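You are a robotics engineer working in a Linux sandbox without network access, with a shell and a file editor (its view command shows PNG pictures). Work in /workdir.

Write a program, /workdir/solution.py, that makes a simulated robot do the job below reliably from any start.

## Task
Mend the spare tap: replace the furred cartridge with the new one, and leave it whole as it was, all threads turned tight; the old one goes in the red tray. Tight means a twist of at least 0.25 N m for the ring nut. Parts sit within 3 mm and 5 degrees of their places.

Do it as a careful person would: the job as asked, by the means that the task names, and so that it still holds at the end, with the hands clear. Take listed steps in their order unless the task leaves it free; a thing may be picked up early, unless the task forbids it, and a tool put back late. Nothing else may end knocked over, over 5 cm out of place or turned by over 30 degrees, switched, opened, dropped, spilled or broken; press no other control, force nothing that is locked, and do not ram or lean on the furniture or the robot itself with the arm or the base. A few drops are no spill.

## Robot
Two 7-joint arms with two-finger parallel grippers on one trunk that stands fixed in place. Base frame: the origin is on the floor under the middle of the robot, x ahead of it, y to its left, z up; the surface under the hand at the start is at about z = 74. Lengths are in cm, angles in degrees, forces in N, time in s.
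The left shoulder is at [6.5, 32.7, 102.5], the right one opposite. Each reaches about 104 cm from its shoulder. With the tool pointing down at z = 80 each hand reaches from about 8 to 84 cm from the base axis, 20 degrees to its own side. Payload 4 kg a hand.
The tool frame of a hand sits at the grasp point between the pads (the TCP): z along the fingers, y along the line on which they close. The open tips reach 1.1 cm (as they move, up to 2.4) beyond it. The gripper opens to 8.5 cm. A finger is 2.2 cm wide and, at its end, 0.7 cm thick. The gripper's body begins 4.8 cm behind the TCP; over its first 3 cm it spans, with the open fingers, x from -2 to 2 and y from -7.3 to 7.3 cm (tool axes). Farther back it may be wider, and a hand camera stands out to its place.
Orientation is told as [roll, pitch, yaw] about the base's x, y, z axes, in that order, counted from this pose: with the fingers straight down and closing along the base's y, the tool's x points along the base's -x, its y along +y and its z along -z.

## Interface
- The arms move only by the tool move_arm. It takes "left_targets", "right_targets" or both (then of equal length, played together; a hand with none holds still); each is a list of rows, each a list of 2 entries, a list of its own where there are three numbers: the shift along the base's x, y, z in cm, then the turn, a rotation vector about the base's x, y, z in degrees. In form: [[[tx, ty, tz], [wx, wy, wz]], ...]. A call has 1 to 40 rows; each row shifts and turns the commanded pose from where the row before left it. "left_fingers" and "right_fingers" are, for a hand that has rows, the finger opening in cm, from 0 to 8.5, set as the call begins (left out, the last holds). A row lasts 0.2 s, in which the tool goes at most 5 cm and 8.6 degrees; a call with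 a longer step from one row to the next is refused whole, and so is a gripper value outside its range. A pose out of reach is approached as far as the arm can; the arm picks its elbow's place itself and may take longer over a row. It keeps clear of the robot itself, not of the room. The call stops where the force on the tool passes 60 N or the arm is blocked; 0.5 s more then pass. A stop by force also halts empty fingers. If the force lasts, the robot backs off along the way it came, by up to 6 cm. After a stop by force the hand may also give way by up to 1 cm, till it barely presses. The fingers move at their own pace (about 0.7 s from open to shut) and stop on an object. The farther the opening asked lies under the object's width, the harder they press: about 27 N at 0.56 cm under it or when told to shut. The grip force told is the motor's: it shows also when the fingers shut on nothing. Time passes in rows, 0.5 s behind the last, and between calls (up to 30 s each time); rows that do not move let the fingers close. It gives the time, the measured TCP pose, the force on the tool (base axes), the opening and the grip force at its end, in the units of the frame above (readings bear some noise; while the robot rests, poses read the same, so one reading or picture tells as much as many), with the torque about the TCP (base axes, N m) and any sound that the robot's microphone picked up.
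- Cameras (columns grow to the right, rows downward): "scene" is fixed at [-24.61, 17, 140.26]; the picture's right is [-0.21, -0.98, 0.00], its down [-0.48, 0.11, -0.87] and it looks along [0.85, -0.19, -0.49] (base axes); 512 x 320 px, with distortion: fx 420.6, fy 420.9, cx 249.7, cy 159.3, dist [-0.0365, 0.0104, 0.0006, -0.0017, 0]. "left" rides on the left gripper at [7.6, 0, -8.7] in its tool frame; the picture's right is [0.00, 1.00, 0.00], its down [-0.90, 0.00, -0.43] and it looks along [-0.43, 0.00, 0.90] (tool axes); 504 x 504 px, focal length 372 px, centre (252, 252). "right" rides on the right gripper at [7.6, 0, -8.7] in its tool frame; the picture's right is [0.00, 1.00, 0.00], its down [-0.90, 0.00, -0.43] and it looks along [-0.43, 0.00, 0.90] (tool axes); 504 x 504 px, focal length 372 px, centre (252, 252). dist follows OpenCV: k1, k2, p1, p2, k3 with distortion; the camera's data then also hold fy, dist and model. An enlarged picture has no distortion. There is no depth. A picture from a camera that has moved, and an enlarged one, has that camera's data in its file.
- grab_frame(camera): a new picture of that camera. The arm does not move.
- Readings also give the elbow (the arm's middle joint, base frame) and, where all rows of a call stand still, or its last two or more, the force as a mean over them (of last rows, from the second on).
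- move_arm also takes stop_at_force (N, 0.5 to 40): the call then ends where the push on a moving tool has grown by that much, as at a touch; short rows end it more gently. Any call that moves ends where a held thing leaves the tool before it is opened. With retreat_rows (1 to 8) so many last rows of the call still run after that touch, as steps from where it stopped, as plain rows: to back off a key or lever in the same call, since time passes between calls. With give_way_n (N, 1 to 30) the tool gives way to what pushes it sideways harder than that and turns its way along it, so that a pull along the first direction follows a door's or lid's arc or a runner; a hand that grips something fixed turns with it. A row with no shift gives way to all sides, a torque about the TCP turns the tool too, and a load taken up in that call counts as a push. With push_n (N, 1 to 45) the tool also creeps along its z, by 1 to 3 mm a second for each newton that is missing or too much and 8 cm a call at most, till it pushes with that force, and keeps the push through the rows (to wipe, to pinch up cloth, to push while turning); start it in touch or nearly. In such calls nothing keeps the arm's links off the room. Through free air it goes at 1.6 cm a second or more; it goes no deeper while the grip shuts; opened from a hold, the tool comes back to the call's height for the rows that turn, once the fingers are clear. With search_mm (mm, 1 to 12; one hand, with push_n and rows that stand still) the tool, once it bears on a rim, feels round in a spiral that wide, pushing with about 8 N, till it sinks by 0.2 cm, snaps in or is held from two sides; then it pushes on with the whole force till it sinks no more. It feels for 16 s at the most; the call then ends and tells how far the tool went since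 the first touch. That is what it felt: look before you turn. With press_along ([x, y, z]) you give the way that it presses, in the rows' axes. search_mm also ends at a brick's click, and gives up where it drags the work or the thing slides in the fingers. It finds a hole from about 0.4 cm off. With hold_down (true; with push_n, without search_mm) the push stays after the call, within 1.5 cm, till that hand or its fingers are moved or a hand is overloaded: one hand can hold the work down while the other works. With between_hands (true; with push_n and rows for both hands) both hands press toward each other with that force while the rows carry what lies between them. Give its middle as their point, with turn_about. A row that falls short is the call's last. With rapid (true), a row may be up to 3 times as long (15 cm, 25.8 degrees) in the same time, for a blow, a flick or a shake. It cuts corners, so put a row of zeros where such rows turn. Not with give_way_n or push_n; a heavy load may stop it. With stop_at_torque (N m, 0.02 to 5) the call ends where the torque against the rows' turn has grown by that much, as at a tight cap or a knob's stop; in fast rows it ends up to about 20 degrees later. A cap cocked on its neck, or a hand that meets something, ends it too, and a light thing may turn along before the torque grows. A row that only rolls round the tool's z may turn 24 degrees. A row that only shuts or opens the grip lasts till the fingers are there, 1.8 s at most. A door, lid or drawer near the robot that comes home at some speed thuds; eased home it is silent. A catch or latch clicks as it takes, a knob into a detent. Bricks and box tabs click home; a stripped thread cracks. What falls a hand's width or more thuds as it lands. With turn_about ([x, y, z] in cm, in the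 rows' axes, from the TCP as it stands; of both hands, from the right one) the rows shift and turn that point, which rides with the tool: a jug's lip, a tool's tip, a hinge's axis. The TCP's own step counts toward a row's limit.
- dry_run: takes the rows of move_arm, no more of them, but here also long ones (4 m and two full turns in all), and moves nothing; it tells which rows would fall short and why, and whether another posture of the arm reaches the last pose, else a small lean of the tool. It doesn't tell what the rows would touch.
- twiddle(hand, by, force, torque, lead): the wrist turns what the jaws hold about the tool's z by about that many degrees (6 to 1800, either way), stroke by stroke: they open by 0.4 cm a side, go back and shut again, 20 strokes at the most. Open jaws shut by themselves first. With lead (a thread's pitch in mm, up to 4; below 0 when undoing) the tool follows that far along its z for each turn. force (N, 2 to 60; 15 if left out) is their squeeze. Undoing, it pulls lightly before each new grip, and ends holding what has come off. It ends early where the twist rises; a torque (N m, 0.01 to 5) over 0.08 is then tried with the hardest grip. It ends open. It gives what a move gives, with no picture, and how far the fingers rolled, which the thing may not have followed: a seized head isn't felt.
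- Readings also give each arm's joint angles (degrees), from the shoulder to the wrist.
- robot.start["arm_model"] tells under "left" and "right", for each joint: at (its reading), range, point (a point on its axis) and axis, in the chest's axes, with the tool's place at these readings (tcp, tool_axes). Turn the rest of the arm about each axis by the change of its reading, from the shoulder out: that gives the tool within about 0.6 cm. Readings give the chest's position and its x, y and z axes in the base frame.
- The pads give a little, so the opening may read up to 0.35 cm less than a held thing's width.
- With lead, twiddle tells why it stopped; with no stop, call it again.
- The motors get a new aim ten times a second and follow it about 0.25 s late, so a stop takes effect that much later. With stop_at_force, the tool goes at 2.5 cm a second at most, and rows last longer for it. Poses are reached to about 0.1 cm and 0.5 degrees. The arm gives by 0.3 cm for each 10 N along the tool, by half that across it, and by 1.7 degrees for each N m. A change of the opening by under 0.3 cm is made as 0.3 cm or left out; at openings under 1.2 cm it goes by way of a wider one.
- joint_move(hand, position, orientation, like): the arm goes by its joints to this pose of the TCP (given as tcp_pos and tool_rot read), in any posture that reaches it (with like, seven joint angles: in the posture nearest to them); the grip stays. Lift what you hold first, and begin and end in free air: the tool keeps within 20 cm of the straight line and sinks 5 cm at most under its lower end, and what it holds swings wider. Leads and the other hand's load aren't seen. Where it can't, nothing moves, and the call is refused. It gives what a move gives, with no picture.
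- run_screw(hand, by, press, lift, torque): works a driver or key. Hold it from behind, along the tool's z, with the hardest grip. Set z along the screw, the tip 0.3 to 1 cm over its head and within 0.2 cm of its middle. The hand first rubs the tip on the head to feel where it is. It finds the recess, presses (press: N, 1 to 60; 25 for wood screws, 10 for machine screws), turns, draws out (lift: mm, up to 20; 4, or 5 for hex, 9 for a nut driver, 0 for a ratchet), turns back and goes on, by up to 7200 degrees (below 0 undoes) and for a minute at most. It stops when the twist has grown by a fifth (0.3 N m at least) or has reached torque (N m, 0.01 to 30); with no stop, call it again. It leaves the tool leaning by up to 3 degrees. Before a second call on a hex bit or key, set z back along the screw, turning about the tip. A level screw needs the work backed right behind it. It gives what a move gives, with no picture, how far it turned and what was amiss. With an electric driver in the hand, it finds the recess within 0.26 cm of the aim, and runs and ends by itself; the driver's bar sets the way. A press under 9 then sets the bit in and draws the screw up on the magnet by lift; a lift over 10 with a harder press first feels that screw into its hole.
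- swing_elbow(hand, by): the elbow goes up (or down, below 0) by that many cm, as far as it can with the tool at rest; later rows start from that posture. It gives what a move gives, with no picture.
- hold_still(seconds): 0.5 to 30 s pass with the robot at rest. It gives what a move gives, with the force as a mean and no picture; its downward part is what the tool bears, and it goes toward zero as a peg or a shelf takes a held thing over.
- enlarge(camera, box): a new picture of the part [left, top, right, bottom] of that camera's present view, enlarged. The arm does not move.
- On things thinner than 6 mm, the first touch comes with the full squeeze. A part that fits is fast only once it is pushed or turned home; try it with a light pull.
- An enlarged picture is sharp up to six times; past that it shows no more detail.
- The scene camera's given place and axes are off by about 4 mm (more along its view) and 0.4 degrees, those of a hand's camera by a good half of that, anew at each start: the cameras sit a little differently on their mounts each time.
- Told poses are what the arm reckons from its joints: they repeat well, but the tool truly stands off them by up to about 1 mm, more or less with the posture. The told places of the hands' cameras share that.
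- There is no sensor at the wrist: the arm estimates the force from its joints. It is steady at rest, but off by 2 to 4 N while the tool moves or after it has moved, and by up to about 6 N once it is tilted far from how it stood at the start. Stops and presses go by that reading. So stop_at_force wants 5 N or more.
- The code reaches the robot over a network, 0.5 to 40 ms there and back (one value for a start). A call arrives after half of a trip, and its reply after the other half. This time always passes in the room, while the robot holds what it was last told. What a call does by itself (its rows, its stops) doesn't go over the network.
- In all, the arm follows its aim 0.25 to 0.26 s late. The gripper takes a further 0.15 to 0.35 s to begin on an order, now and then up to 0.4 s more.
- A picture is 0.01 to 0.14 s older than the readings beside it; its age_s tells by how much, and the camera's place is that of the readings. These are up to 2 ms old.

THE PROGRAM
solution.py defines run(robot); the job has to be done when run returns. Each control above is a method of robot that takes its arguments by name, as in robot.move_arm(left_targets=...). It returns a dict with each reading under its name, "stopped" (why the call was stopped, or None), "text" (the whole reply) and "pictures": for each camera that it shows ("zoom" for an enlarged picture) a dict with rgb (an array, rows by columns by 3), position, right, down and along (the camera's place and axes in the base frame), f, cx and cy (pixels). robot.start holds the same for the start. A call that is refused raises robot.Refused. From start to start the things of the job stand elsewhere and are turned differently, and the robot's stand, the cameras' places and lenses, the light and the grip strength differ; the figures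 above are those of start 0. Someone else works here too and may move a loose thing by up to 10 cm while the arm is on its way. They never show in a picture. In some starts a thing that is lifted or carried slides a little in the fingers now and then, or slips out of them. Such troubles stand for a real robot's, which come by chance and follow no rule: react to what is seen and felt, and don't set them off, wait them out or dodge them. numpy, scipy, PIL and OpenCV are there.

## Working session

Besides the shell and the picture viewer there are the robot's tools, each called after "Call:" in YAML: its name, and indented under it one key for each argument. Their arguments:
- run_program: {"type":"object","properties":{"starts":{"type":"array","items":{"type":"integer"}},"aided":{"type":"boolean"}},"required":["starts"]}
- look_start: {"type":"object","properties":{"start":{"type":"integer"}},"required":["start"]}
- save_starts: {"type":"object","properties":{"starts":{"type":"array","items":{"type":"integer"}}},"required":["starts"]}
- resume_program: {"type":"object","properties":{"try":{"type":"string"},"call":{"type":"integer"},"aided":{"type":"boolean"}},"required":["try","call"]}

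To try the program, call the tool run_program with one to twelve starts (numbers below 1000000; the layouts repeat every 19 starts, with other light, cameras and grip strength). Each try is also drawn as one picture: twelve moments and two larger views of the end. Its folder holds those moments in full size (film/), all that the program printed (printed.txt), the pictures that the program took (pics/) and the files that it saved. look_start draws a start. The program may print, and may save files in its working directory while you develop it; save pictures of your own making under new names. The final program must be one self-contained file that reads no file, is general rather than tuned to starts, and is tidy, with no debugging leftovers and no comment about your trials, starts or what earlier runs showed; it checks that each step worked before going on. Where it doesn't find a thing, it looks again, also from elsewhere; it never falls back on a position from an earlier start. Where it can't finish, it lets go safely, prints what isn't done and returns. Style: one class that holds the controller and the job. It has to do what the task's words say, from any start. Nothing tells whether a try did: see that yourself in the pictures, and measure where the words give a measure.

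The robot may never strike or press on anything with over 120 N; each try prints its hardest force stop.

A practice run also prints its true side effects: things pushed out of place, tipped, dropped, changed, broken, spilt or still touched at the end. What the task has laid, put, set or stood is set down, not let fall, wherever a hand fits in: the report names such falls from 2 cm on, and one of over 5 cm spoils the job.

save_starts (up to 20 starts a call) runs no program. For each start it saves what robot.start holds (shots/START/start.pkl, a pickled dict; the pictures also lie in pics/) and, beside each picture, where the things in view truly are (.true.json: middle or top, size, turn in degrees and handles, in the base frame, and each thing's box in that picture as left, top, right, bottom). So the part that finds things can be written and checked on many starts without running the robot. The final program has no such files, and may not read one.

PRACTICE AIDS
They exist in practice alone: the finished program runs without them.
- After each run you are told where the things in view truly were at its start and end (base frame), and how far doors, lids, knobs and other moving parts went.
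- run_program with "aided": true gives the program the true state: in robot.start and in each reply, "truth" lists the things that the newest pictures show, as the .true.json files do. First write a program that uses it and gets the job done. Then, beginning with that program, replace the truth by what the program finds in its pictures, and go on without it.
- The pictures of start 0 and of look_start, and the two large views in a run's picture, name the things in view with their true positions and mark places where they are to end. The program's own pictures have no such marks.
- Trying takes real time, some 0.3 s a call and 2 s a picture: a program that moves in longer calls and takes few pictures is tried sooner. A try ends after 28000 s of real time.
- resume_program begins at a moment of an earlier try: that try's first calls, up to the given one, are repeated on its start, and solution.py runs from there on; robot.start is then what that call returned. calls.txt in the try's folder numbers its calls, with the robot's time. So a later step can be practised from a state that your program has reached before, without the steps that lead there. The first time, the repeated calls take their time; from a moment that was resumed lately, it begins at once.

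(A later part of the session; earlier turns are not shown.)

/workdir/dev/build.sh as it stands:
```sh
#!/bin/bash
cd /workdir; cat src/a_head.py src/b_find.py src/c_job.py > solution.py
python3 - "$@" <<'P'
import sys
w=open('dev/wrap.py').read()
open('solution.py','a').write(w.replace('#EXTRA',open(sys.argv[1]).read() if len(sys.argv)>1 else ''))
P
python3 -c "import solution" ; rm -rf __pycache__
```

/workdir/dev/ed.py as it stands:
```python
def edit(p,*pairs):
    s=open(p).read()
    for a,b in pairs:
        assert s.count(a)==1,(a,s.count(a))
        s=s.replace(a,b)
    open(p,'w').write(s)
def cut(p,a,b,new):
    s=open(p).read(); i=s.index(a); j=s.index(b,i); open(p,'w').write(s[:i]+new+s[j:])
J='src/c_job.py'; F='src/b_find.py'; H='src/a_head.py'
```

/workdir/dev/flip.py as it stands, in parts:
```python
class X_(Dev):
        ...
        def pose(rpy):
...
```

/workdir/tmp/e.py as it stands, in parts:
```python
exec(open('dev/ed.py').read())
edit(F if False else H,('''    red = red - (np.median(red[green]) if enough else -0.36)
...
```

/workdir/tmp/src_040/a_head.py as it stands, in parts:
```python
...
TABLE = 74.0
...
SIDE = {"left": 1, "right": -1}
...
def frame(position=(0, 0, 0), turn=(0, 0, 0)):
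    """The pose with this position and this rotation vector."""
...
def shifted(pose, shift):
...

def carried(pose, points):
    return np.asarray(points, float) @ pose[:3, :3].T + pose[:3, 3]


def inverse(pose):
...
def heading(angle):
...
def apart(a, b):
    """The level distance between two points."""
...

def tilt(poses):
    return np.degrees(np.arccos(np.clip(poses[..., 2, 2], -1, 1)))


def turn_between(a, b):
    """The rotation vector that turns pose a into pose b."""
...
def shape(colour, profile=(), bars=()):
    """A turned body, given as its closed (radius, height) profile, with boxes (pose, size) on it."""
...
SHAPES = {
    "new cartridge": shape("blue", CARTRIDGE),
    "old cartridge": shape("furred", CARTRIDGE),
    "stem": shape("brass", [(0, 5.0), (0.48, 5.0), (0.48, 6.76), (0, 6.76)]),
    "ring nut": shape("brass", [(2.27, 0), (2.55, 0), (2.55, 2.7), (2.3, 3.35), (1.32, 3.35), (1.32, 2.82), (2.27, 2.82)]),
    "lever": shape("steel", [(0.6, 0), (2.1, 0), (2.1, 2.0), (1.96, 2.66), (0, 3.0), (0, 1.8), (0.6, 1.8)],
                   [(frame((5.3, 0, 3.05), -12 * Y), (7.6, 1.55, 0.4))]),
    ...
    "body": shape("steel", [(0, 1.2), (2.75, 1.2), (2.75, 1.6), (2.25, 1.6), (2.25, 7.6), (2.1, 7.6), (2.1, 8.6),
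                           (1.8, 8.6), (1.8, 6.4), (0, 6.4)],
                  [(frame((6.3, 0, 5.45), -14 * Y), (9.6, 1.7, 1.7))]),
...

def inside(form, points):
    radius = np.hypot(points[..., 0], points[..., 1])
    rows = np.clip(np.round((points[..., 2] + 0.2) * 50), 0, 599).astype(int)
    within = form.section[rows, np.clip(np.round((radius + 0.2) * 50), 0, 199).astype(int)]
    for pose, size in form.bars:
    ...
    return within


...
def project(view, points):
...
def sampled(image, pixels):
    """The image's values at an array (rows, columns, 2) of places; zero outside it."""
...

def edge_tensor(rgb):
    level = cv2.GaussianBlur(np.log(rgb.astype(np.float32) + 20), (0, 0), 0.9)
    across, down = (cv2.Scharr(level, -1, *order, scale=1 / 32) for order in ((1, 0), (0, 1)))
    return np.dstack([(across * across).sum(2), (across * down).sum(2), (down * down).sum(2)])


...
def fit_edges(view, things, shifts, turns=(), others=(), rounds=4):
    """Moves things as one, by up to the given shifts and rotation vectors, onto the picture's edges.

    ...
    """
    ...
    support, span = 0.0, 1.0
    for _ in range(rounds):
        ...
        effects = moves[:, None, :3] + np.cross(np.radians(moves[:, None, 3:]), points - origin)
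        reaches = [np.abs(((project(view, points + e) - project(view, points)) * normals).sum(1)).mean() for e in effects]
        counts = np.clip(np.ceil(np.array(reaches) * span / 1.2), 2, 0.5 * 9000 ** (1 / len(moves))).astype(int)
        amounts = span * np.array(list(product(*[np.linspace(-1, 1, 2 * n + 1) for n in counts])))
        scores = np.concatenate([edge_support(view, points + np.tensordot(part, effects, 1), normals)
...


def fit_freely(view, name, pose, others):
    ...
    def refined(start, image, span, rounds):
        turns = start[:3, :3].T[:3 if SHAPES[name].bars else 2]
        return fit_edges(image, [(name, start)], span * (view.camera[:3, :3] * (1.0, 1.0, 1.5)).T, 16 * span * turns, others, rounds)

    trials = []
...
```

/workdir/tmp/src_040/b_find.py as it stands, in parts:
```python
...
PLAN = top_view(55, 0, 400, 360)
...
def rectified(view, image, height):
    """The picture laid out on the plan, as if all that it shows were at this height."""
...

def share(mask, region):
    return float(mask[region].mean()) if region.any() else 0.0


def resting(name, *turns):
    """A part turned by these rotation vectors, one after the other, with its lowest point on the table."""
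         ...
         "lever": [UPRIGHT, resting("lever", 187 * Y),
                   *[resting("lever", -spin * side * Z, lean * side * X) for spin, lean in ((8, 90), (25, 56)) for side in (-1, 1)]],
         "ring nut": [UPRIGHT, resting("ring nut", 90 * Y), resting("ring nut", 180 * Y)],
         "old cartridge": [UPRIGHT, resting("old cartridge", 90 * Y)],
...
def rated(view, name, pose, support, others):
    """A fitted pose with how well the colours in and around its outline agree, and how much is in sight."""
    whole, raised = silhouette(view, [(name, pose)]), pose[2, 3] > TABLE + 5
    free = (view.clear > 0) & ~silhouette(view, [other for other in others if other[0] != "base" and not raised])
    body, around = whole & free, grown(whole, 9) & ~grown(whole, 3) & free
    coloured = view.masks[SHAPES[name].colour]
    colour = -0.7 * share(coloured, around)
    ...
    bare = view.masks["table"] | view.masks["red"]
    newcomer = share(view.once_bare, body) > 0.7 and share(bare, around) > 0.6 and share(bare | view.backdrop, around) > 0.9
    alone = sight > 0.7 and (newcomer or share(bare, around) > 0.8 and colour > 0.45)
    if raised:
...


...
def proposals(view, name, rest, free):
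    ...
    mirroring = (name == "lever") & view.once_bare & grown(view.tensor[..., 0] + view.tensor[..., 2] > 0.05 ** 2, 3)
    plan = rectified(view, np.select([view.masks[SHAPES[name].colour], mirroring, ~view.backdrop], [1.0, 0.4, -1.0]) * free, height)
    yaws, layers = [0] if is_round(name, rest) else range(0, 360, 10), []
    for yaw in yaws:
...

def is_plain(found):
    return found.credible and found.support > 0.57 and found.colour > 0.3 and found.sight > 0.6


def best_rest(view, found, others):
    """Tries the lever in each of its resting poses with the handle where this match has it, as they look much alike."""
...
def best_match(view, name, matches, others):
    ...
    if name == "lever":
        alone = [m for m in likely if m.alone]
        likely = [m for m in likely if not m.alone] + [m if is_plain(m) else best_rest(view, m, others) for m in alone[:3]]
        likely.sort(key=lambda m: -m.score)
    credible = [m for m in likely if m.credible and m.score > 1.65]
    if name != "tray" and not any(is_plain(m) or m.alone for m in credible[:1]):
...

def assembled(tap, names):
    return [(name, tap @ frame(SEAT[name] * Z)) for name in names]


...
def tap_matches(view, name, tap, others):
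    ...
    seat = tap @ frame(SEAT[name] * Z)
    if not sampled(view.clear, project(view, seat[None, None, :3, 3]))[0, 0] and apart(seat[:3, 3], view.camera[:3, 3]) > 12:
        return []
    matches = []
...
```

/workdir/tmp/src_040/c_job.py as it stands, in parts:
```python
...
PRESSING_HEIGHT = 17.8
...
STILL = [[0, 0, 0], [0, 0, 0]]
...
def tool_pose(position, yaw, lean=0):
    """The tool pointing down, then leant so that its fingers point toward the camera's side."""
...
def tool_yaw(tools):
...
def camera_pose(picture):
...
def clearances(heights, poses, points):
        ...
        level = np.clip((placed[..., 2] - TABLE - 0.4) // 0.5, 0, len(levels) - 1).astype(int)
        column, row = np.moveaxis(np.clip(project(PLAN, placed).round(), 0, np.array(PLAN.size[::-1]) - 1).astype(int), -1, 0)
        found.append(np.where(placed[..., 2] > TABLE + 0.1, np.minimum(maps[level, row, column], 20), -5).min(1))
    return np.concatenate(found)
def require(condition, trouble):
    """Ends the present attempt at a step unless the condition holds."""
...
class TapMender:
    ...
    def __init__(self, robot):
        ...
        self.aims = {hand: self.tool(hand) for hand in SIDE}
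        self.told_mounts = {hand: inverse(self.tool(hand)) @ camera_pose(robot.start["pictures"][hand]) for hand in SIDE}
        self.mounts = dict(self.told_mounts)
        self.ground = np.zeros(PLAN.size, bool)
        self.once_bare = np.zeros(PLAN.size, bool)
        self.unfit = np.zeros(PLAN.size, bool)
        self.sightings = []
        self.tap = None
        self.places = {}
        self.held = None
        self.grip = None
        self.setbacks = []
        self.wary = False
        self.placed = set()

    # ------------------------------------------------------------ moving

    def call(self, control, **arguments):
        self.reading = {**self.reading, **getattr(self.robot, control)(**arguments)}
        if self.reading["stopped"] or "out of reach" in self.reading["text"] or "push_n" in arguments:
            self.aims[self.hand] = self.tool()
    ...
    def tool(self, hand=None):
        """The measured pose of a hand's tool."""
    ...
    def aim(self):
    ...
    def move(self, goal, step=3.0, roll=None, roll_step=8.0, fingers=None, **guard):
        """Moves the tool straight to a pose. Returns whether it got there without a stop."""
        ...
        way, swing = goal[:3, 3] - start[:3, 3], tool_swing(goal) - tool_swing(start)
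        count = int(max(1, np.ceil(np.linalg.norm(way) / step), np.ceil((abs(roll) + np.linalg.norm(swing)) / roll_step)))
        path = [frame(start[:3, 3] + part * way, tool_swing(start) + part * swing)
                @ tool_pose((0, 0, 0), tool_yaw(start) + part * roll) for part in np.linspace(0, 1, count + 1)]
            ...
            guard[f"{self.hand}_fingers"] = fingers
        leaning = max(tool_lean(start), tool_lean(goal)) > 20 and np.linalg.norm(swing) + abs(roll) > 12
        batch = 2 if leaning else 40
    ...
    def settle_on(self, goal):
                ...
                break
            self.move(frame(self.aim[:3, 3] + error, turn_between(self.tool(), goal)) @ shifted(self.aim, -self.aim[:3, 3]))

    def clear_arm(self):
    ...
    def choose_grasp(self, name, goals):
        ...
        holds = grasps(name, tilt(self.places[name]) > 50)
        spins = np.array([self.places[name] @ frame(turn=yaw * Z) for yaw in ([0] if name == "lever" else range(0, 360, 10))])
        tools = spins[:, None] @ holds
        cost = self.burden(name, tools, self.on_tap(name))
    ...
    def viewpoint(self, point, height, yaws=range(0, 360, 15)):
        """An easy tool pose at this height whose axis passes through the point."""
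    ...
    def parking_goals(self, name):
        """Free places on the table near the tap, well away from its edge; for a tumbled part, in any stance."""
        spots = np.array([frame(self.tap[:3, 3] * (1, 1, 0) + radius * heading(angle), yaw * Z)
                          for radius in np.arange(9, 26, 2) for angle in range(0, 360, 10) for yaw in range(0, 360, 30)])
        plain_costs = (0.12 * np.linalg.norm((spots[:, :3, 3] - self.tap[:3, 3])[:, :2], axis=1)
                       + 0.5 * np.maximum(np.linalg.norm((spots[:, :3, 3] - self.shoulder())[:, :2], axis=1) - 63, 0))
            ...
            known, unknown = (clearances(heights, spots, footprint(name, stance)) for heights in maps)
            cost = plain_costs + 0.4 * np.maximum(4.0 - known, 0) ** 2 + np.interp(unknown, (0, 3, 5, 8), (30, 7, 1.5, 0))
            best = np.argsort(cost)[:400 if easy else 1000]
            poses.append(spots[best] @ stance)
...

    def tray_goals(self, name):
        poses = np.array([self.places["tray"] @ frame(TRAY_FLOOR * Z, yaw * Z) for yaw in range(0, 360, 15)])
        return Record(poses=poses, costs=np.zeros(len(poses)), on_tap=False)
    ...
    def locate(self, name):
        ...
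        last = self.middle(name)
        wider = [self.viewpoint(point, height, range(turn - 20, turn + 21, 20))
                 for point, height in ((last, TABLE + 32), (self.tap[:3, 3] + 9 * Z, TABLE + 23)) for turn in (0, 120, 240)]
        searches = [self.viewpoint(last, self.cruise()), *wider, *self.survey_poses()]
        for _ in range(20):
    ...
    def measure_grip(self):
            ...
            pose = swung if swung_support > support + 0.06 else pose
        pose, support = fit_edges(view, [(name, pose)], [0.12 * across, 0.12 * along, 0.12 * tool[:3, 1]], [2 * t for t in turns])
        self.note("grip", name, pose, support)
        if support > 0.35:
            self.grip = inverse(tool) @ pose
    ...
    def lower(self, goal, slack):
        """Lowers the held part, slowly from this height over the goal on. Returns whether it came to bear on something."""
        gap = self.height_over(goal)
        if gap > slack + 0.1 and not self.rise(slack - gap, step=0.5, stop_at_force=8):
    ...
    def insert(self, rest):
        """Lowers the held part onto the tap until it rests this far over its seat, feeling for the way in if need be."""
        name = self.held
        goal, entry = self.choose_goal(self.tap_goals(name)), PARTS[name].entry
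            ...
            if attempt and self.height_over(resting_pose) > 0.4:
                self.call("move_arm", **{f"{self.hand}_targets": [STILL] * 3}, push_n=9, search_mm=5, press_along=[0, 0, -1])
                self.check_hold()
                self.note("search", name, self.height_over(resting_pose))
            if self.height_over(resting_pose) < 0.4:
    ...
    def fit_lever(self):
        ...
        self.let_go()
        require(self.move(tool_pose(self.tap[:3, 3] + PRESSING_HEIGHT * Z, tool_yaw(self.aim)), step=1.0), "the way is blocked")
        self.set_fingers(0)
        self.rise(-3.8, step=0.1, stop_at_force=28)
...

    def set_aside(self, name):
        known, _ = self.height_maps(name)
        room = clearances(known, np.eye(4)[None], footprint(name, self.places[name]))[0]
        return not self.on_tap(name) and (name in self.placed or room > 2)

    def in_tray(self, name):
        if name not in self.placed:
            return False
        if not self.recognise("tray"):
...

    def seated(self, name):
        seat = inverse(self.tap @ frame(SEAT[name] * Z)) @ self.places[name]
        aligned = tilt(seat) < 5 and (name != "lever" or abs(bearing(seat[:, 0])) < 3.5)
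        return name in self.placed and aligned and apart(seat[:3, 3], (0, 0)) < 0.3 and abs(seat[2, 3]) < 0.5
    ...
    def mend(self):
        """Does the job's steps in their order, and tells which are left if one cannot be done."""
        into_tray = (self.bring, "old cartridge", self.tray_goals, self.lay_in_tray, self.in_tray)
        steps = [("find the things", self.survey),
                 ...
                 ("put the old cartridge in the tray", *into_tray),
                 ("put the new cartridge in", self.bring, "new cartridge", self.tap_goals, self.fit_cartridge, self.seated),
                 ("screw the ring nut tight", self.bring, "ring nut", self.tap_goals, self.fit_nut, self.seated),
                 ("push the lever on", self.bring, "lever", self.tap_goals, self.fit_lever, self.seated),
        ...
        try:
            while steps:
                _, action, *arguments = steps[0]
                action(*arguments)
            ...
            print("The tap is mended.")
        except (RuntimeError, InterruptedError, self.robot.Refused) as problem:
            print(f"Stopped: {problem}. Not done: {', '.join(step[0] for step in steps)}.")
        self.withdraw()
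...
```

```bash
cd /workdir && python3 - <<'E'
exec(open('dev/ed.py').read())
edit(H,
('''shape("brass", [(2.27, 0), (2.55, 0), (2.55, 2.7), (2.3, 3.35), (1.32, 3.35), (1.32, 2.82), (2.27, 2.82)]),''',
 '''shape("brass", [(2.27, 0), (2.55, 0), (2.55, 2.7), (2.3, 3.35), (1.32, 3.35), (1.32, 2.82),
                                (2.27, 2.82)]),'''),
('''                           (1.8, 8.6), (1.8, 6.4), (0, 6.4)],''','''                            (1.8, 8.6), (1.8, 6.4), (0, 6.4)],'''),
('''        reaches = [np.abs(((project(view, points + e) - project(view, points)) * normals).sum(1)).mean() for e in effects]
        counts = np.clip(np.ceil(np.array(reaches) * span / 1.2), 2, 0.5 * 9000 ** (1 / len(moves))).astype(int)
''','''        reaches = np.abs(((project(view, points + effects) - project(view, points)) * normals).sum(2)).mean(1)
        counts = np.clip(np.ceil(reaches * span / 1.2), 2, 0.5 * 9000 ** (1 / len(moves))).astype(int)
'''),
('''        turns = start[:3, :3].T[:3 if SHAPES[name].bars else 2]
        return fit_edges(image, [(name, start)], span * (view.camera[:3, :3] * (1.0, 1.0, 1.5)).T, 16 * span * turns, others, rounds)
''','''        shifts = (view.camera[:3, :3] * (1.0, 1.0, 1.5)).T
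        turns = 16 * start[:3, :3].T[:3 if SHAPES[name].bars else 2]
        return fit_edges(image, [(name, start)], span * shifts, span * turns, others, rounds)
'''),
('''def carried(pose, points):
''','''def carried(pose, points):
    """Points given in the frame of a pose, as they lie in the frame that holds the pose."""
'''),
('''def tilt(poses):
''','''def tilt(poses):
    """The angle between the z axis of each pose and the upright."""
'''),
('''def inside(form, points):
''','''def inside(form, points):
    """For each point in a shape's own frame: whether it lies within the shape."""
'''),
('''def edge_tensor(rgb):
''','''def edge_tensor(rgb):
    """For each pixel: the products (xx, xy, yy) of the gradients, summed over the colours."""
'''),
)
edit(F,
('''                   *[resting("lever", -spin * side * Z, lean * side * X) for spin, lean in ((8, 90), (25, 56)) for side in (-1, 1)]],''',
 '''                   *[resting("lever", -spin * side * Z, lean * side * X)
                     for spin, lean in ((8, 90), (25, 56)) for side in (-1, 1)]],'''),
('''    newcomer = share(view.once_bare, body) > 0.7 and share(bare, around) > 0.6 and share(bare | view.backdrop, around) > 0.9
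''','''    newcomer = (share(view.once_bare, body) > 0.7 and share(bare, around) > 0.6
                and share(bare | view.backdrop, around) > 0.9)
'''),
('''    plan = rectified(view, np.select([view.masks[SHAPES[name].colour], mirroring, ~view.backdrop], [1.0, 0.4, -1.0]) * free, height)
''','''    votes = np.select([view.masks[SHAPES[name].colour], mirroring, ~view.backdrop], [1.0, 0.4, -1.0])
    plan = rectified(view, votes * free, height)
'''),
('''        alone = [m for m in likely if m.alone]
        likely = [m for m in likely if not m.alone] + [m if is_plain(m) else best_rest(view, m, others) for m in alone[:3]]
        likely.sort(key=lambda m: -m.score)
''','''        alone = [m if is_plain(m) else best_rest(view, m, others) for m in [m for m in likely if m.alone][:3]]
        likely = sorted([m for m in likely if not m.alone] + alone, key=lambda m: -m.score)
'''),
('''    if not sampled(view.clear, project(view, seat[None, None, :3, 3]))[0, 0] and apart(seat[:3, 3], view.camera[:3, 3]) > 12:
''','''    in_sight = sampled(view.clear, project(view, seat[None, None, :3, 3]))[0, 0]
    if not in_sight and apart(seat[:3, 3], view.camera[:3, 3]) > 12:
'''),
('''def share(mask, region):
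''','''def share(mask, region):
    """The part of a region that a mask covers."""
'''),
('''def is_plain(found):
''','''def is_plain(found):
    """Whether a match leaves no room for doubt."""
'''),
('''def assembled(tap, names):
''','''def assembled(tap, names):
    """These parts with the poses that they have on the tap."""
'''),
('''    """A fitted pose with how well the colours in and around its outline agree, and how much is in sight."""
''','''    """A fitted pose with how well the colours in and around its outline agree, and how much is in sight.

    Weaker edges are enough for a thing that stands alone on the table, or where the table was bare before.
    """
'''),
)
edit(J,
('''        column, row = np.moveaxis(np.clip(project(PLAN, placed).round(), 0, np.array(PLAN.size[::-1]) - 1).astype(int), -1, 0)
''','''        cells = np.clip(project(PLAN, placed).round(), 0, np.array(PLAN.size[::-1]) - 1).astype(int)
        column, row = cells[..., 0], cells[..., 1]
'''),
('''        self.told_mounts = {hand: inverse(self.tool(hand)) @ camera_pose(robot.start["pictures"][hand]) for hand in SIDE}
''','''        self.told_mounts = {hand: inverse(self.tool(hand)) @ camera_pose(robot.start["pictures"][hand])
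                            for hand in SIDE}
'''),
('''        self.ground = np.zeros(PLAN.size, bool)
        self.once_bare = np.zeros(PLAN.size, bool)
        self.unfit = np.zeros(PLAN.size, bool)
        self.sightings = []
        self.tap = None
        self.places = {}
        self.held = None
        self.grip = None
        self.setbacks = []
        self.wary = False
        self.placed = set()
''','''        self.ground = np.zeros(PLAN.size, bool)     # bare table when last seen
        self.once_bare = np.zeros(PLAN.size, bool)  # bare table at any time
        self.unfit = np.zeros(PLAN.size, bool)      # where a part found no footing
        self.sightings = []
        self.tap = None
        self.places = {}                            # poses of the things that are not held
        self.placed = set()                         # parts put down and not taken since
        self.held = None
        self.grip = None                            # pose of the held part in the tool's frame
        self.setbacks = []                          # tool poses that failed, each with a cost
        self.wary = False                           # whether to search whole pictures
'''),
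('''    def call(self, control, **arguments):
''','''    def call(self, control, **arguments):
        """Runs a control and keeps its reading. Returns whether the tool ended on the pose it was given."""
'''),
('''        count = int(max(1, np.ceil(np.linalg.norm(way) / step), np.ceil((abs(roll) + np.linalg.norm(swing)) / roll_step)))
''','''        turn = abs(roll) + np.linalg.norm(swing)
        count = int(np.ceil(max(1, np.linalg.norm(way) / step, turn / roll_step)))
'''),
('''> 20 and np.linalg.norm(swing) + abs(roll) > 12''','''> 20 and turn > 12'''),
('''            self.move(frame(self.aim[:3, 3] + error, turn_between(self.tool(), goal)) @ shifted(self.aim, -self.aim[:3, 3]))
''','''            point = self.aim[:3, 3]
            self.move(frame(point + error, turn_between(self.tool(), goal)) @ shifted(self.aim, -point))
'''),
('''        spins = np.array([self.places[name] @ frame(turn=yaw * Z) for yaw in ([0] if name == "lever" else range(0, 360, 10))])
''','''        yaws = [0] if name == "lever" else range(0, 360, 10)
        spins = np.array([self.places[name] @ frame(turn=yaw * Z) for yaw in yaws])
'''),
('''        spots = np.array([frame(self.tap[:3, 3] * (1, 1, 0) + radius * heading(angle), yaw * Z)
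                          for radius in np.arange(9, 26, 2) for angle in range(0, 360, 10) for yaw in range(0, 360, 30)])
''','''        spots = np.array([frame(self.tap[:3, 3] * (1, 1, 0) + radius * heading(angle), yaw * Z)
                          for radius, angle, yaw in product(range(9, 26, 2), range(0, 360, 10), range(0, 360, 30))])
'''),
('''            cost = plain_costs + 0.4 * np.maximum(4.0 - known, 0) ** 2 + np.interp(unknown, (0, 3, 5, 8), (30, 7, 1.5, 0))
''','''            cost = (plain_costs + 0.4 * np.maximum(4.0 - known, 0) ** 2
                    + np.interp(unknown, (0, 3, 5, 8), (30, 7, 1.5, 0)))
'''),
('''    def tray_goals(self, name):
''','''    def tray_goals(self, _name):
'''),
('''        wider = [self.viewpoint(point, height, range(turn - 20, turn + 21, 20))
                 for point, height in ((last, TABLE + 32), (self.tap[:3, 3] + 9 * Z, TABLE + 23)) for turn in (0, 120, 240)]
''','''        targets = [(last, TABLE + 32), (self.tap[:3, 3] + 9 * Z, TABLE + 23)]
        wider = [self.viewpoint(point, height, range(turn - 20, turn + 21, 20))
                 for point, height in targets for turn in (0, 120, 240)]
'''),
('''        pose, support = fit_edges(view, [(name, pose)], [0.12 * across, 0.12 * along, 0.12 * tool[:3, 1]], [2 * t for t in turns])
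''','''        pose, support = fit_edges(view, [(name, pose)], [0.12 * across, 0.12 * along, 0.12 * tool[:3, 1]],
                                  [2 * t for t in turns])
'''),
('''        """Lowers the held part, slowly from this height over the goal on. Returns whether it came to bear on something."""
''','''        """Lowers the held part, slowly from this height over the goal on. Returns whether it came to rest."""
'''),
('''        """Lowers the held part onto the tap until it rests this far over its seat, feeling for the way in if need be."""
''','''        """Lowers the held part onto the tap until it rests this far over its seat, feeling its way if need be."""
'''),
('''                self.call("move_arm", **{f"{self.hand}_targets": [STILL] * 3}, push_n=9, search_mm=5, press_along=[0, 0, -1])
''','''                self.call("move_arm", **{f"{self.hand}_targets": [STILL] * 3},
                          push_n=9, search_mm=5, press_along=[0, 0, -1])
'''),
('''        require(self.move(tool_pose(self.tap[:3, 3] + PRESSING_HEIGHT * Z, tool_yaw(self.aim)), step=1.0), "the way is blocked")
''','''        above = tool_pose(self.tap[:3, 3] + PRESSING_HEIGHT * Z, tool_yaw(self.aim))
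        require(self.move(above, step=1.0), "the way is blocked")
'''),
('''    def set_aside(self, name):
''','''    def set_aside(self, name):
        """Whether a part is off the tap and in a place where it can stay."""
'''),
('''    def in_tray(self, name):
''','''    def in_tray(self, name):
        """Whether a part was put down and is seen to be within the tray."""
'''),
('''    def seated(self, name):
''','''    def seated(self, name):
        """Whether a part was fitted and is seen to be on its seat."""
'''),
('''                 ("put the new cartridge in", self.bring, "new cartridge", self.tap_goals, self.fit_cartridge, self.seated),
''','''                 ("fit the new cartridge", self.bring, "new cartridge", self.tap_goals, self.fit_cartridge, self.seated),
'''),
('''        except (RuntimeError, InterruptedError, self.robot.Refused) as problem:
''','''        except Exception as problem:
'''),
)
E
awk 'length($0)>120 {print FILENAME":"FNR": "$0}' src/*.py
```

```text
src/c_job.py:858:                  ("fit the new cartridge", self.bring, "new cartridge", self.tap_goals, self.fit_cartridge, self.seated),
```

```bash
cd /workdir && python3 - <<'E'
exec(open('dev/ed.py').read())
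cut(J,'        into_tray = (self.bring','        try:\n            while steps','''        aside = (self.parking_goals, self.park, self.set_aside)
        into_tray = (self.tray_goals, self.lay_in_tray, self.in_tray)
        steps = [("find the things", self.survey),
                 ("measure the tap", self.measure_tap),
                 ("take the lever off", self.bring, "lever", *aside),
                 ("take the ring nut off", self.bring, "ring nut", *aside),
                 ("put the old cartridge in the tray", self.bring, "old cartridge", *into_tray),
                 ("put the new one in", self.bring, "new cartridge", self.tap_goals, self.fit_cartridge, self.seated),
                 ("screw the ring nut tight", self.bring, "ring nut", self.tap_goals, self.fit_nut, self.seated),
                 ("push the lever on", self.bring, "lever", self.tap_goals, self.fit_lever, self.seated),
                 ("see that the old cartridge is still in the tray", self.bring, "old cartridge", *into_tray)]
''')
E
awk 'length($0)>120 {print FILENAME":"FNR": "$0}' src/*.py; cat tmp/t13.py | head -40; bash dev/build.sh
```

```text
exec(open('/workdir/dev/vt.py').read())
import time
cv2.setNumThreads(1)
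k=int(sys.argv[1])
for f,t,vis,_,_ in pickle.load(open(f'/workdir/tmp/cand{k}.pkl','rb')):
    v=lv(f); others=[x for x in v.things if x[0] not in('lever','tray')]; t0=time.time()
    m=best_match(v,'lever',table_matches(v,'lever',others)+tap_matches(v,'lever',v.d.tap,others),others)
    d=m and apart(carried(m.pose,MID['lever']),t['centre'])
    ok=(m is None and not vis) or (m and d<1 and abs(tilt(m.pose)-t.get('tilt',0))<15)
    if not ok: print(f[14:-4],'V' if vis else '.',t.get('tilt'),'->',m and 'd %.1f t%.0f c%.2f s%.2f v%.2f'%(d,tilt(m.pose),m.colour,m.support,m.sight),'%.0fs'%(time.time()-t0),flush=True)
```

Call:
run_program:
  starts: [76,77,78,79,80,81,82,83,84,85,86,87]
  aided: true

```text
start 76: the program ran to its end; ended at 552 s after 298 calls; force stops 0; side effects: none; picture: runs/041_start76/film.png
truly, at the start (base frame, cm): new cartridge middle [57.6, 15.6, 77.4], turned -46.0 degrees; ring nut middle [47.4, 3.6, 83.3], turned -45.0 degrees; tap lever middle [45.0, 1.1, 87.4], turned -45.0 degrees; red tray top [65.8, 7.8, 74.4], turned -45.0 degrees; blue caramel jar middle [62.3, -16.2, 76.2], turned -45.0 degrees; red jam jar middle [69.4, -9.1, 76.2], turned -45.0 degrees; brown carton left bottom flap middle [69.9, -28.4, 74.8], turned to 0.0 degrees (shut 90.0, open 0.0)
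truly, at the end (base frame, cm): ring nut middle [47.4, 3.6, 83.3], turned 91.0 degrees; tap lever middle [45.0, 1.1, 87.4], turned -45.0 degrees; furred cartridge middle [65.9, 7.9, 77.8], turned -141.0 degrees; red tray top [65.8, 7.8, 74.4], turned -45.0 degrees
truly, parts that move: brown carton left bottom flap turns from 90 (shut) to 0 (open) degrees: 0 at the start, 0 to 0 on the way, 0 at the end; brown carton left wall turns from 90 (shut) to 0 (open) degrees: 2 at the start, 2 to 2 on the way, 2 at the end; brown carton left top flap turns from 90 (shut) to 0 (open) degrees: 0 at the start, 0 to 0 on the way, 0 at the end; brown carton front bottom flap turns from 90 (shut) to 0 (open) degrees: 0 at the start, 0 to 0 on the way, 0 at the end; brown carton front top flap turns from 90 (shut) to 0 (open) degrees: 0 at the start, 0 to 0 on the way, 0 at the end; brown carton back bottom flap turns from 90 (shut) to 0 (open) degrees: 0 at the start, 0 to 0 on the way, 0 at the end; brown carton back wall turns from 90 (shut) to 0 (open) degrees: 178 at the start, 178 to 178 on the way, 178 at the end
 The tap is mended. left looks 35 cpu 41 grip 27.5 Ez 123.2 Ey 0.3 36.79  inserts 3 twists 0.11 0.06 0.25 0.0 0.25 0.47 0.47

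start 77: the program ran to its end; ended at 574 s after 306 calls; force stops 0; side effects: none; picture: runs/041_start77/film.png
truly, at the start (base frame, cm): new cartridge middle [63.8, -9.2, 77.4], turned -176.0 degrees; ring nut middle [58.1, 0.1, 83.3], turned -45.0 degrees; tap lever middle [55.6, -2.4, 87.4], turned -45.0 degrees; red tray top [76.4, 4.3, 74.4], turned -45.0 degrees
truly, at the end (base frame, cm): ring nut middle [58.1, 0.1, 83.3], turned 11.0 degrees; tap lever middle [55.6, -2.4, 87.4], turned -44.0 degrees; furred cartridge middle [76.6, 4.3, 77.8], turned -16.0 degrees; red tray top [76.4, 4.3, 74.4], turned -45.0 degrees
truly, parts that move: brown carton left wall turns from 90 (shut) to 0 (open) degrees: 2 at the start, 2 to 2 on the way, 2 at the end; brown carton left bottom flap turns from 90 (shut) to 0 (open) degrees: 0 at the start, 0 to 0 on the way, 0 at the end; brown carton left top flap turns from 90 (shut) to 0 (open) degrees: 0 at the start, 0 to 0 on the way, 0 at the end; brown carton front bottom flap turns from 90 (shut) to 0 (open) degrees: 0 at the start, 0 to 0 on the way, 0 at the end; brown carton front top flap turns from 90 (shut) to 0 (open) degrees: 0 at the start, 0 to 0 on the way, 0 at the end
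 The tap is mended. left looks 36 cpu 45 grip 40.4 Ez 117.11 Ey 2.1 31.79  inserts 4 twists -0.03 0.12 0.13 0.09 -0.07 0.83 0.49

start 78: the program ran to its end; ended at 538 s after 296 calls; force stops 0; side effects: none; picture: runs/041_start78/film.png
truly, at the start (base frame, cm): new cartridge middle [57.7, 5.3, 77.4], turned 125.0 degrees; ring nut middle [51.0, 0.1, 83.3], turned -45.0 degrees; tap lever middle [48.5, -2.4, 87.4], turned -45.0 degrees; red tray top [69.4, 4.3, 74.4], turned -45.0 degrees
truly, at the end (base frame, cm): ring nut middle [51.0, 0.1, 83.3], turned 51.0 degrees; tap lever middle [48.5, -2.4, 87.4], turned -45.0 degrees; furred cartridge middle [69.5, 4.4, 77.8], turned 175.0 degrees; red tray top [69.4, 4.3, 74.4], turned -45.0 degrees; striped tea towel middle [55.7, 64.2, 100.8], its own corners [[68.3, 53.0, 88.7], [45.9, 75.1, 87.4], [44.0, 75.1, 89.9], [65.5, 52.9, 88.7]], 6% lying open
truly, parts that move: brown carton left wall turns from 90 (shut) to 0 (open) degrees: 2 at the start, 2 to 2 on the way, 2 at the end; brown carton left bottom flap turns from 90 (shut) to 0 (open) degrees: 0 at the start, 0 to 0 on the way, 0 at the end; brown carton left top flap turns from 90 (shut) to 0 (open) degrees: 0 at the start, 0 to 0 on the way, 0 at the end; brown carton front bottom flap turns from 90 (shut) to 0 (open) degrees: 0 at the start, 0 to 0 on the way, 0 at the end; brown carton front top flap turns from 90 (shut) to 0 (open) degrees: 0 at the start, 0 to 0 on the way, 0 at the end
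 The tap is mended. left looks 35 cpu 30 grip 30.6 Ez 119.6 Ey 0.28 37.39  inserts 3 twists 0.34 0.04 0.1 0.21 0.07 0.73 0.6

start 79: the program ran to its end; ended at 534 s after 298 calls; force stops 0; side effects: none; picture: runs/041_start79/film.png
truly, at the start (base frame, cm): new cartridge middle [46.2, 8.7, 77.4], turned -157.0 degrees; ring nut middle [51.0, 0.1, 83.3], turned -45.0 degrees; tap lever middle [48.5, -2.4, 87.4], turned -45.0 degrees; red tray top [69.4, 4.3, 74.4], turned -45.0 degrees; blue caramel jar middle [65.8, -19.7, 76.2], turned -45.0 degrees
truly, at the end (base frame, cm): ring nut middle [51.0, 0.1, 83.3], turned 48.0 degrees; tap lever middle [48.5, -2.4, 87.4], turned -45.0 degrees; furred cartridge middle [69.4, 4.3, 77.8], turned -50.0 degrees; red tray top [69.4, 4.3, 74.4], turned -45.0 degrees; striped tea towel middle [55.7, 64.2, 100.8], its own corners [[68.3, 53.0, 88.7], [45.9, 75.1, 87.4], [44.0, 75.1, 89.9], [65.5, 52.8, 88.7]], 6% lying open
truly, parts that move: brown carton left wall turns from 90 (shut) to 0 (open) degrees: 2 at the start, 2 to 2 on the way, 2 at the end; brown carton left bottom flap turns from 90 (shut) to 0 (open) degrees: 0 at the start, 0 to 0 on the way, 0 at the end; brown carton left top flap turns from 90 (shut) to 0 (open) degrees: 0 at the start, 0 to 0 on the way, 0 at the end; brown carton front bottom flap turns from 90 (shut) to 0 (open) degrees: 0 at the start, 0 to 0 on the way, 0 at the end; brown carton front top flap turns from 90 (shut) to 0 (open) degrees: 0 at the start, 0 to 0 on the way, 0 at the end
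 The tap is mended. left looks 35 cpu 29 grip 31.5 Ez 120.1 Ey -0.11 36.6  inserts 3 twists 0.01 0.19 0.16 -0.04 0.12 0.87 0.77

start 80: the program ran to its end; ended at 712 s after 394 calls; force stops 0; side effects: none; picture: runs/041_start80/film.png
truly, at the start (base frame, cm): new cartridge middle [48.8, -8.4, 77.4], turned -16.0 degrees; ring nut middle [41.0, 1.1, 83.3], turned 0.0 degrees; tap lever middle [41.0, -2.4, 87.4], turned 0.0 degrees; red tray top [50.1, 8.3, 74.4], turned 122.0 degrees; mixer tap leaflet middle [49.4, 35.5, 87.3], turned 2.0 degrees; red tray middle [50.1, 8.3, 75.1], turned 122.0 degrees
truly, at the end (base frame, cm): ring nut middle [41.0, 1.1, 83.3], turned -53.0 degrees; tap lever middle [41.0, -2.4, 87.4], turned 1.0 degrees; furred cartridge middle [50.2, 8.3, 77.8], turned 2.0 degrees; red tray top [50.1, 8.3, 74.4], turned 122.0 degrees; striped tea towel middle [-1.0, 49.8, 100.8], its own corners [[15.8, 50.8, 88.7], [-15.7, 50.6, 87.4], [-17.0, 49.2, 89.9], [14.0, 48.7, 88.7]], 6% lying open; mixer tap leaflet middle [49.4, 35.5, 87.3], turned 2.0 degrees
truly, parts that move: brown carton left wall turns from 90 (shut) to 0 (open) degrees: 2 at the start, 2 to 2 on the way, 2 at the end; brown carton left bottom flap turns from 90 (shut) to 0 (open) degrees: 0 at the start, 0 to 0 on the way, 0 at the end; brown carton left top flap turns from 90 (shut) to 0 (open) degrees: 0 at the start, 0 to 0 on the way, 0 at the end; brown carton front bottom flap turns from 90 (shut) to 0 (open) degrees: 0 at the start, 0 to 0 on the way, 0 at the end; brown carton front top flap turns from 90 (shut) to 0 (open) degrees: 0 at the start, 0 to 0 on the way, 0 at the end; brown carton back bottom flap turns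 from 90 (shut) to 0 (open) degrees: 0 at the start, 0 to 0 on the way, 0 at the end; brown carton back wall turns from 90 (shut) to 0 (open) degrees: 178 at the start, 178 to 178 on the way, 178 at the end
 The new cartridge: slip. The ring nut: slip. The tap is mended. left looks 52 cpu 75 grip 24.5 Ez 119.09 Ey -0.79 39.72  inserts 3 twists 0.04 0.12 -0.05 -0.04 0.13 0.52 0.55

start 81: the program ran to its end; ended at 561 s after 308 calls; force stops 0; side effects: none; picture: runs/041_start81/film.png
truly, at the start (base frame, cm): new cartridge middle [53.4, -8.0, 77.4], turned -31.0 degrees; ring nut middle [43.9, 0.1, 83.3], turned -45.0 degrees; tap lever middle [41.4, -2.4, 87.4], turned -45.0 degrees; red tray top [62.3, 4.3, 74.4], turned -45.0 degrees; blue caramel jar middle [58.8, -19.7, 76.2], turned -45.0 degrees; brown carton left bottom flap middle [66.4, -31.9, 74.8], turned to 0.0 degrees (shut 90.0, open 0.0); red jam jar middle [65.8, -12.7, 76.2], turned -45.0 degrees; brown carton front bottom flap middle [68.2, -34.3, 74.2], turned to 0.0 degrees (shut 90.0, open 0.0); brown carton left wall middle [72.5, -25.7, 74.8], turned to 2.0 degrees (shut 90.0, open 0.0); brown carton middle [74.7, -27.9, 74.2], turned -45.0 degrees
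truly, at the end (base frame, cm): ring nut middle [43.9, 0.1, 83.3], turned 51.0 degrees; tap lever middle [41.4, -2.4, 87.4], turned -45.0 degrees; furred cartridge middle [62.3, 4.4, 77.8], turned -51.0 degrees; red tray top [62.3, 4.3, 74.4], turned -45.0 degrees; striped tea towel middle [48.7, 64.2, 100.8], its own corners [[61.2, 53.0, 88.7], [38.8, 75.1, 87.4], [36.9, 75.1, 89.9], [58.5, 52.8, 88.7]], 6% lying open
truly, parts that move: brown carton left bottom flap turns from 90 (shut) to 0 (open) degrees: 0 at the start, 0 to 0 on the way, 0 at the end; brown carton front bottom flap turns from 90 (shut) to 0 (open) degrees: 0 at the start, 0 to 0 on the way, 0 at the end; brown carton left wall turns from 90 (shut) to 0 (open) degrees: 2 at the start, 2 to 2 on the way, 2 at the end; brown carton left top flap turns from 90 (shut) to 0 (open) degrees: 0 at the start, 0 to 0 on the way, 0 at the end; brown carton front top flap turns from 90 (shut) to 0 (open) degrees: 0 at the start, 0 to 0 on the way, 0 at the end; brown carton back wall turns from 90 (shut) to 0 (open) degrees: 178 at the start, 178 to 178 on the way, 178 at the end; brown carton back bottom flap turns from 90 (shut) to 0 (open) degrees: 0 at the start, 0 to 0 on the way, 0 at the end
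 The new cartridge: it is no longer where it was seen. The tap is mended. left looks 39 cpu 36 grip 42.3 Ez 121.08 Ey -1.99 38.72  inserts 4 twists 0.06 0.02 0.01 0.0 0.04 0.76 1.06

start 82: the program ran to its end; ended at 539 s after 296 calls; force stops 0; side effects: none; picture: runs/041_start82/film.png
truly, at the start (base frame, cm): new cartridge middle [59.5, 3.6, 77.4], turned -47.0 degrees; ring nut middle [51.0, -7.0, 83.3], turned -45.0 degrees; tap lever middle [48.5, -9.5, 87.4], turned -45.0 degrees; red tray top [63.1, -10.0, 74.4], turned 169.0 degrees; striped tea towel middle [55.7, 57.2, 100.8], its own corners [[68.3, 45.9, 88.7], [45.9, 68.1, 87.4], [44.0, 68.0, 89.9], [65.5, 45.8, 88.7]], 6% lying open
truly, at the end (base frame, cm): new cartridge middle [51.0, -7.0, 83.8], turned -52.0 degrees; ring nut middle [51.0, -7.0, 83.3], turned 92.0 degrees; tap lever middle [48.5, -9.4, 87.4], turned -46.0 degrees; furred cartridge middle [63.1, -10.0, 77.8], turned -52.0 degrees; red tray top [63.2, -10.0, 74.4], turned 169.0 degrees; striped tea towel middle [55.7, 57.2, 100.8], its own corners [[68.3, 45.9, 88.7], [45.9, 68.1, 87.4], [44.0, 68.0, 89.9], [65.5, 45.8, 88.7]], 6% lying open
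truly, parts that move: brown carton left wall turns from 90 (shut) to 0 (open) degrees: 2 at the start, 2 to 2 on the way, 2 at the end; brown carton left bottom flap turns from 90 (shut) to 0 (open) degrees: 0 at the start, 0 to 0 on the way, 0 at the end; brown carton left top flap turns from 90 (shut) to 0 (open) degrees: 0 at the start, 0 to 0 on the way, 0 at the end; brown carton front top flap turns from 90 (shut) to 0 (open) degrees: 0 at the start, 0 to 0 on the way, 0 at the end; brown carton front bottom flap turns from 90 (shut) to 0 (open) degrees: 0 at the start, 0 to 0 on the way, 0 at the end
 The tap is mended. right looks 35 cpu 29 grip 28.6 Ez 121.29 Ey -37.1 -1.41  inserts 3 twists 0.0 0.2 -0.02 0.08 -0.02 0.51 0.45

start 83: the program ran to its end; ended at 533 s after 300 calls; force stops 0; side effects: none; picture: runs/041_start83/film.png
truly, at the start (base frame, cm): new cartridge middle [44.5, 3.3, 77.4], turned 16.0 degrees; ring nut middle [43.9, -7.0, 83.3], turned -45.0 degrees; tap lever middle [41.4, -9.5, 87.4], turned -45.0 degrees; red tray top [33.0, -7.0, 74.4], turned -165.0 degrees; blue caramel jar middle [58.8, -26.8, 76.2], turned -45.0 degrees; red jam jar middle [65.8, -19.7, 76.2], turned -45.0 degrees; brown carton left bottom flap middle [66.3, -39.0, 74.8], turned to 0.0 degrees (shut 90.0, open 0.0); red tray middle [33.0, -7.0, 75.1], turned -165.0 degrees; mixer tap leaflet middle [74.9, 11.8, 87.3], turned -43.0 degrees; striped tea towel middle [48.7, 57.1, 100.8], its own corners [[61.2, 45.9, 88.7], [38.8, 68.1, 87.4], [36.9, 68.0, 89.9], [58.5, 45.8, 88.7]], 6% lying open; brown carton front bottom flap middle [68.2, -41.4, 74.2], turned to 0.0 degrees (shut 90.0, open 0.0); brown carton left wall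 middle [72.5, -32.8, 74.8], turned to 2.0 degrees (shut 90.0, open 0.0)
truly, at the end (base frame, cm): new cartridge middle [43.9, -7.0, 83.8], turned 12.0 degrees; ring nut middle [43.9, -7.0, 83.3], turned 48.0 degrees; tap lever middle [41.4, -9.5, 87.4], turned -45.0 degrees; furred cartridge middle [33.0, -7.1, 77.8], turned -15.0 degrees; red tray top [33.0, -7.0, 74.4], turned -165.0 degrees; striped tea towel middle [48.7, 57.1, 100.8], its own corners [[61.2, 45.9, 88.7], [38.8, 68.1, 87.4], [36.9, 68.0, 89.9], [58.5, 45.8, 88.7]], 6% lying open
truly, parts that move: brown carton left bottom flap turns from 90 (shut) to 0 (open) degrees: 0 at the start, 0 to 0 on the way, 0 at the end; brown carton front bottom flap turns from 90 (shut) to 0 (open) degrees: 0 at the start, 0 to 0 on the way, 0 at the end; brown carton left wall turns from 90 (shut) to 0 (open) degrees: 2 at the start, 2 to 2 on the way, 2 at the end; brown carton left top flap turns from 90 (shut) to 0 (open) degrees: 0 at the start, 0 to 0 on the way, 0 at the end; brown carton front top flap turns from 90 (shut) to 0 (open) degrees: 0 at the start, 0 to 0 on the way, 0 at the end
 The tap is mended. right looks 35 cpu 31 grip 42.7 Ez 122.51 Ey -41.81 -0.19  inserts 3 twists 0.13 0.05 0.14 0.19 0.13 0.64 0.71

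start 84: the program ran to its end; ended at 549 s after 297 calls; force stops 0; side effects: none; picture: runs/041_start84/film.png
truly, at the start (base frame, cm): new cartridge middle [42.0, -9.2, 77.4], turned -30.0 degrees; ring nut middle [43.9, 0.1, 83.3], turned -45.0 degrees; tap lever middle [41.4, -2.4, 87.4], turned -45.0 degrees; red tray top [62.3, 4.3, 74.4], turned -45.0 degrees; blue caramel jar middle [58.8, -19.7, 76.2], turned -45.0 degrees; red jam jar middle [65.8, -12.7, 76.2], turned -45.0 degrees; red tray middle [62.3, 4.3, 75.1], turned -45.0 degrees; brown carton left bottom flap middle [66.4, -31.9, 74.8], turned to 0.0 degrees (shut 90.0, open 0.0)
truly, at the end (base frame, cm): ring nut middle [43.9, 0.1, 83.3], turned 56.0 degrees; tap lever middle [41.4, -2.4, 87.4], turned -45.0 degrees; furred cartridge middle [62.2, 4.2, 77.8], turned -50.0 degrees; red tray top [62.3, 4.3, 74.4], turned -45.0 degrees
truly, parts that move: brown carton left bottom flap turns from 90 (shut) to 0 (open) degrees: 0 at the start, 0 to 0 on the way, 0 at the end; brown carton left wall turns from 90 (shut) to 0 (open) degrees: 2 at the start, 2 to 2 on the way, 2 at the end; brown carton left top flap turns from 90 (shut) to 0 (open) degrees: 0 at the start, 0 to 0 on the way, 0 at the end; brown carton front bottom flap turns from 90 (shut) to 0 (open) degrees: 0 at the start, 0 to 0 on the way, 0 at the end; brown carton front top flap turns from 90 (shut) to 0 (open) degrees: 0 at the start, 0 to 0 on the way, 0 at the end; brown carton back bottom flap turns from 90 (shut) to 0 (open) degrees: 0 at the start, 0 to 0 on the way, 0 at the end; brown carton back wall turns from 90 (shut) to 0 (open) degrees: 178 at the start, 178 to 178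 on the way, 178 at the end
 The tap is mended. left looks 35 cpu 29 grip 25.5 Ez 122.5 Ey -1.0 32.59  inserts 3 twists 0.02 0.09 0.08 0.04 0.05 0.57 0.51

start 85: the program ran to its end; ended at 562 s after 306 calls; force stops 0; side effects: none; picture: runs/041_start85/film.png
truly, at the start (base frame, cm): new cartridge middle [60.3, -3.7, 77.4], turned 85.0 degrees; ring nut middle [46.0, -3.9, 83.3], turned 0.0 degrees; tap lever middle [46.0, -7.4, 87.4], turned 0.0 degrees; red tray top [43.3, 4.8, 74.4], turned -176.0 degrees; mixer tap leaflet middle [53.7, 24.8, 87.3], turned -8.0 degrees; red tray middle [43.3, 4.8, 75.1], turned -176.0 degrees
truly, at the end (base frame, cm): new cartridge middle [46.0, -3.9, 83.8], turned 85.0 degrees; ring nut middle [46.0, -3.9, 83.3], turned 43.0 degrees; tap lever middle [45.9, -7.4, 87.4], turned -1.0 degrees; furred cartridge middle [43.4, 4.8, 77.8], turned 29.0 degrees; red tray top [43.3, 4.8, 74.4], turned -176.0 degrees; striped tea towel middle [4.0, 44.8, 100.8], its own corners [[20.8, 45.8, 88.7], [-10.7, 45.5, 87.4], [-12.0, 44.2, 89.9], [18.9, 43.7, 88.7]], 6% lying open; mixer tap leaflet middle [53.7, 24.8, 87.3], turned -8.0 degrees
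truly, parts that move: brown carton left wall turns from 90 (shut) to 0 (open) degrees: 2 at the start, 2 to 2 on the way, 2 at the end; brown carton left bottom flap turns from 90 (shut) to 0 (open) degrees: 0 at the start, 0 to 0 on the way, 0 at the end; brown carton left top flap turns from 90 (shut) to 0 (open) degrees: 0 at the start, 0 to 0 on the way, 0 at the end; brown carton front top flap turns from 90 (shut) to 0 (open) degrees: 0 at the start, 0 to 0 on the way, 0 at the end; brown carton front bottom flap turns from 90 (shut) to 0 (open) degrees: 0 at the start, 0 to 0 on the way, 0 at the end; brown carton back wall turns from 90 (shut) to 0 (open) degrees: 178 at the start, 178 to 178 on the way, 178 at the end; brown carton back bottom flap turns from 90 (shut) to 0 (open) degrees: 0 at the start, 0 to 0 on the way, 0 at the end
 The tap is mended. right looks 36 cpu 45 grip 25.5 Ez 124.21 Ey -36.7 -0.39  inserts 4 twists 0.03 0.19 0.23 0.1 0.07 0.7 0.5

start 86: the program ran to its end; ended at 577 s after 316 calls; force stops 0; side effects: none; picture: runs/041_start86/film.png
truly, at the start (base frame, cm): new cartridge middle [56.0, -12.9, 77.4], turned 113.0 degrees; ring nut middle [46.0, -3.9, 83.3], turned 0.0 degrees; tap lever middle [46.0, -7.4, 87.4], turned 0.0 degrees; red tray top [56.0, 12.1, 74.4], turned 0.0 degrees; mixer tap leaflet middle [53.5, 31.5, 87.3], turned 0.0 degrees; red tray middle [56.0, 12.1, 75.1], turned 0.0 degrees
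truly, at the end (base frame, cm): ring nut middle [46.0, -3.9, 83.3], turned 152.0 degrees; tap lever middle [46.0, -7.4, 87.4], turned 0.0 degrees; furred cartridge middle [56.0, 12.2, 77.8], turned 10.0 degrees; red tray top [56.0, 12.1, 74.4], turned 0.0 degrees; striped tea towel middle [4.0, 44.8, 100.8], its own corners [[20.8, 45.8, 88.7], [-10.7, 45.5, 87.4], [-12.0, 44.2, 89.9], [18.9, 43.7, 88.7]], 6% lying open; mixer tap leaflet middle [53.5, 31.5, 87.3], turned 0.0 degrees
truly, parts that move: brown carton left wall turns from 90 (shut) to 0 (open) degrees: 2 at the start, 2 to 2 on the way, 2 at the end; brown carton left bottom flap turns from 90 (shut) to 0 (open) degrees: 0 at the start, 0 to 0 on the way, 0 at the end; brown carton left top flap turns from 90 (shut) to 0 (open) degrees: 0 at the start, 0 to 0 on the way, 0 at the end; brown carton front bottom flap turns from 90 (shut) to 0 (open) degrees: 0 at the start, 0 to 0 on the way, 0 at the end; brown carton front top flap turns from 90 (shut) to 0 (open) degrees: 0 at the start, 0 to 0 on the way, 0 at the end; brown carton back wall turns from 90 (shut) to 0 (open) degrees: 178 at the start, 178 to 178 on the way, 178 at the end; brown carton back top flap turns from 90 (shut) to 0 (open) degrees: 0 at the start, 0 to 0 on the way, 0 at the end
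 The old cartridge: slip. The ring nut: it is no longer where it was seen. The tap is mended. left looks 39 cpu 45 grip 39.4 Ez 118.0 Ey -0.5 37.51  inserts 3 twists 0.11 0.04 0.11 -0.03 0.22 0.69 0.92

start 87: the program ran to its end; ended at 547 s after 298 calls; force stops 0; side effects: none; picture: runs/041_start87/film.png
truly, at the start (base frame, cm): new cartridge middle [41.6, -17.2, 77.4], turned -113.0 degrees; ring nut middle [43.9, -7.0, 83.3], turned -45.0 degrees; tap lever middle [41.4, -9.5, 87.4], turned -45.0 degrees; red tray top [55.7, -7.5, 74.4], turned 81.0 degrees; blue caramel jar middle [58.8, -26.8, 76.2], turned -45.0 degrees
truly, at the end (base frame, cm): new cartridge middle [43.9, -7.0, 83.8], turned -108.0 degrees; ring nut middle [43.9, -7.0, 83.3], turned 84.0 degrees; tap lever middle [41.4, -9.5, 87.4], turned -45.0 degrees; furred cartridge middle [55.7, -7.6, 77.8], turned -114.0 degrees; red tray top [55.7, -7.5, 74.4], turned 81.0 degrees; striped tea towel middle [48.7, 57.1, 100.8], its own corners [[61.2, 45.9, 88.7], [38.8, 68.1, 87.4], [36.9, 68.0, 89.9], [58.5, 45.8, 88.7]], 6% lying open
truly, parts that move: brown carton left wall turns from 90 (shut) to 0 (open) degrees: 2 at the start, 2 to 2 on the way, 2 at the end; brown carton left bottom flap turns from 90 (shut) to 0 (open) degrees: 0 at the start, 0 to 0 on the way, 0 at the end; brown carton left top flap turns from 90 (shut) to 0 (open) degrees: 0 at the start, 0 to 0 on the way, 0 at the end; brown carton front bottom flap turns from 90 (shut) to 0 (open) degrees: 0 at the start, 0 to 0 on the way, 0 at the end; brown carton front top flap turns from 90 (shut) to 0 (open) degrees: 0 at the start, 0 to 0 on the way, 0 at the end; brown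 carton back bottom flap turns from 90 (shut) to 0 (open) degrees: 0 at the start, 0 to 0 on the way, 0 at the end; brown carton back wall turns from 90 (shut) to 0 (open) degrees: 178 at the start, 178 to 178 on the way, 178 at the end
 The tap is mended. right looks 35 cpu 41 grip 26.5 Ez 121.91 Ey -39.69 2.3  inserts 3 twists 0.26 0.1 -0.04 0.06 0.12 0.48 0.59
```

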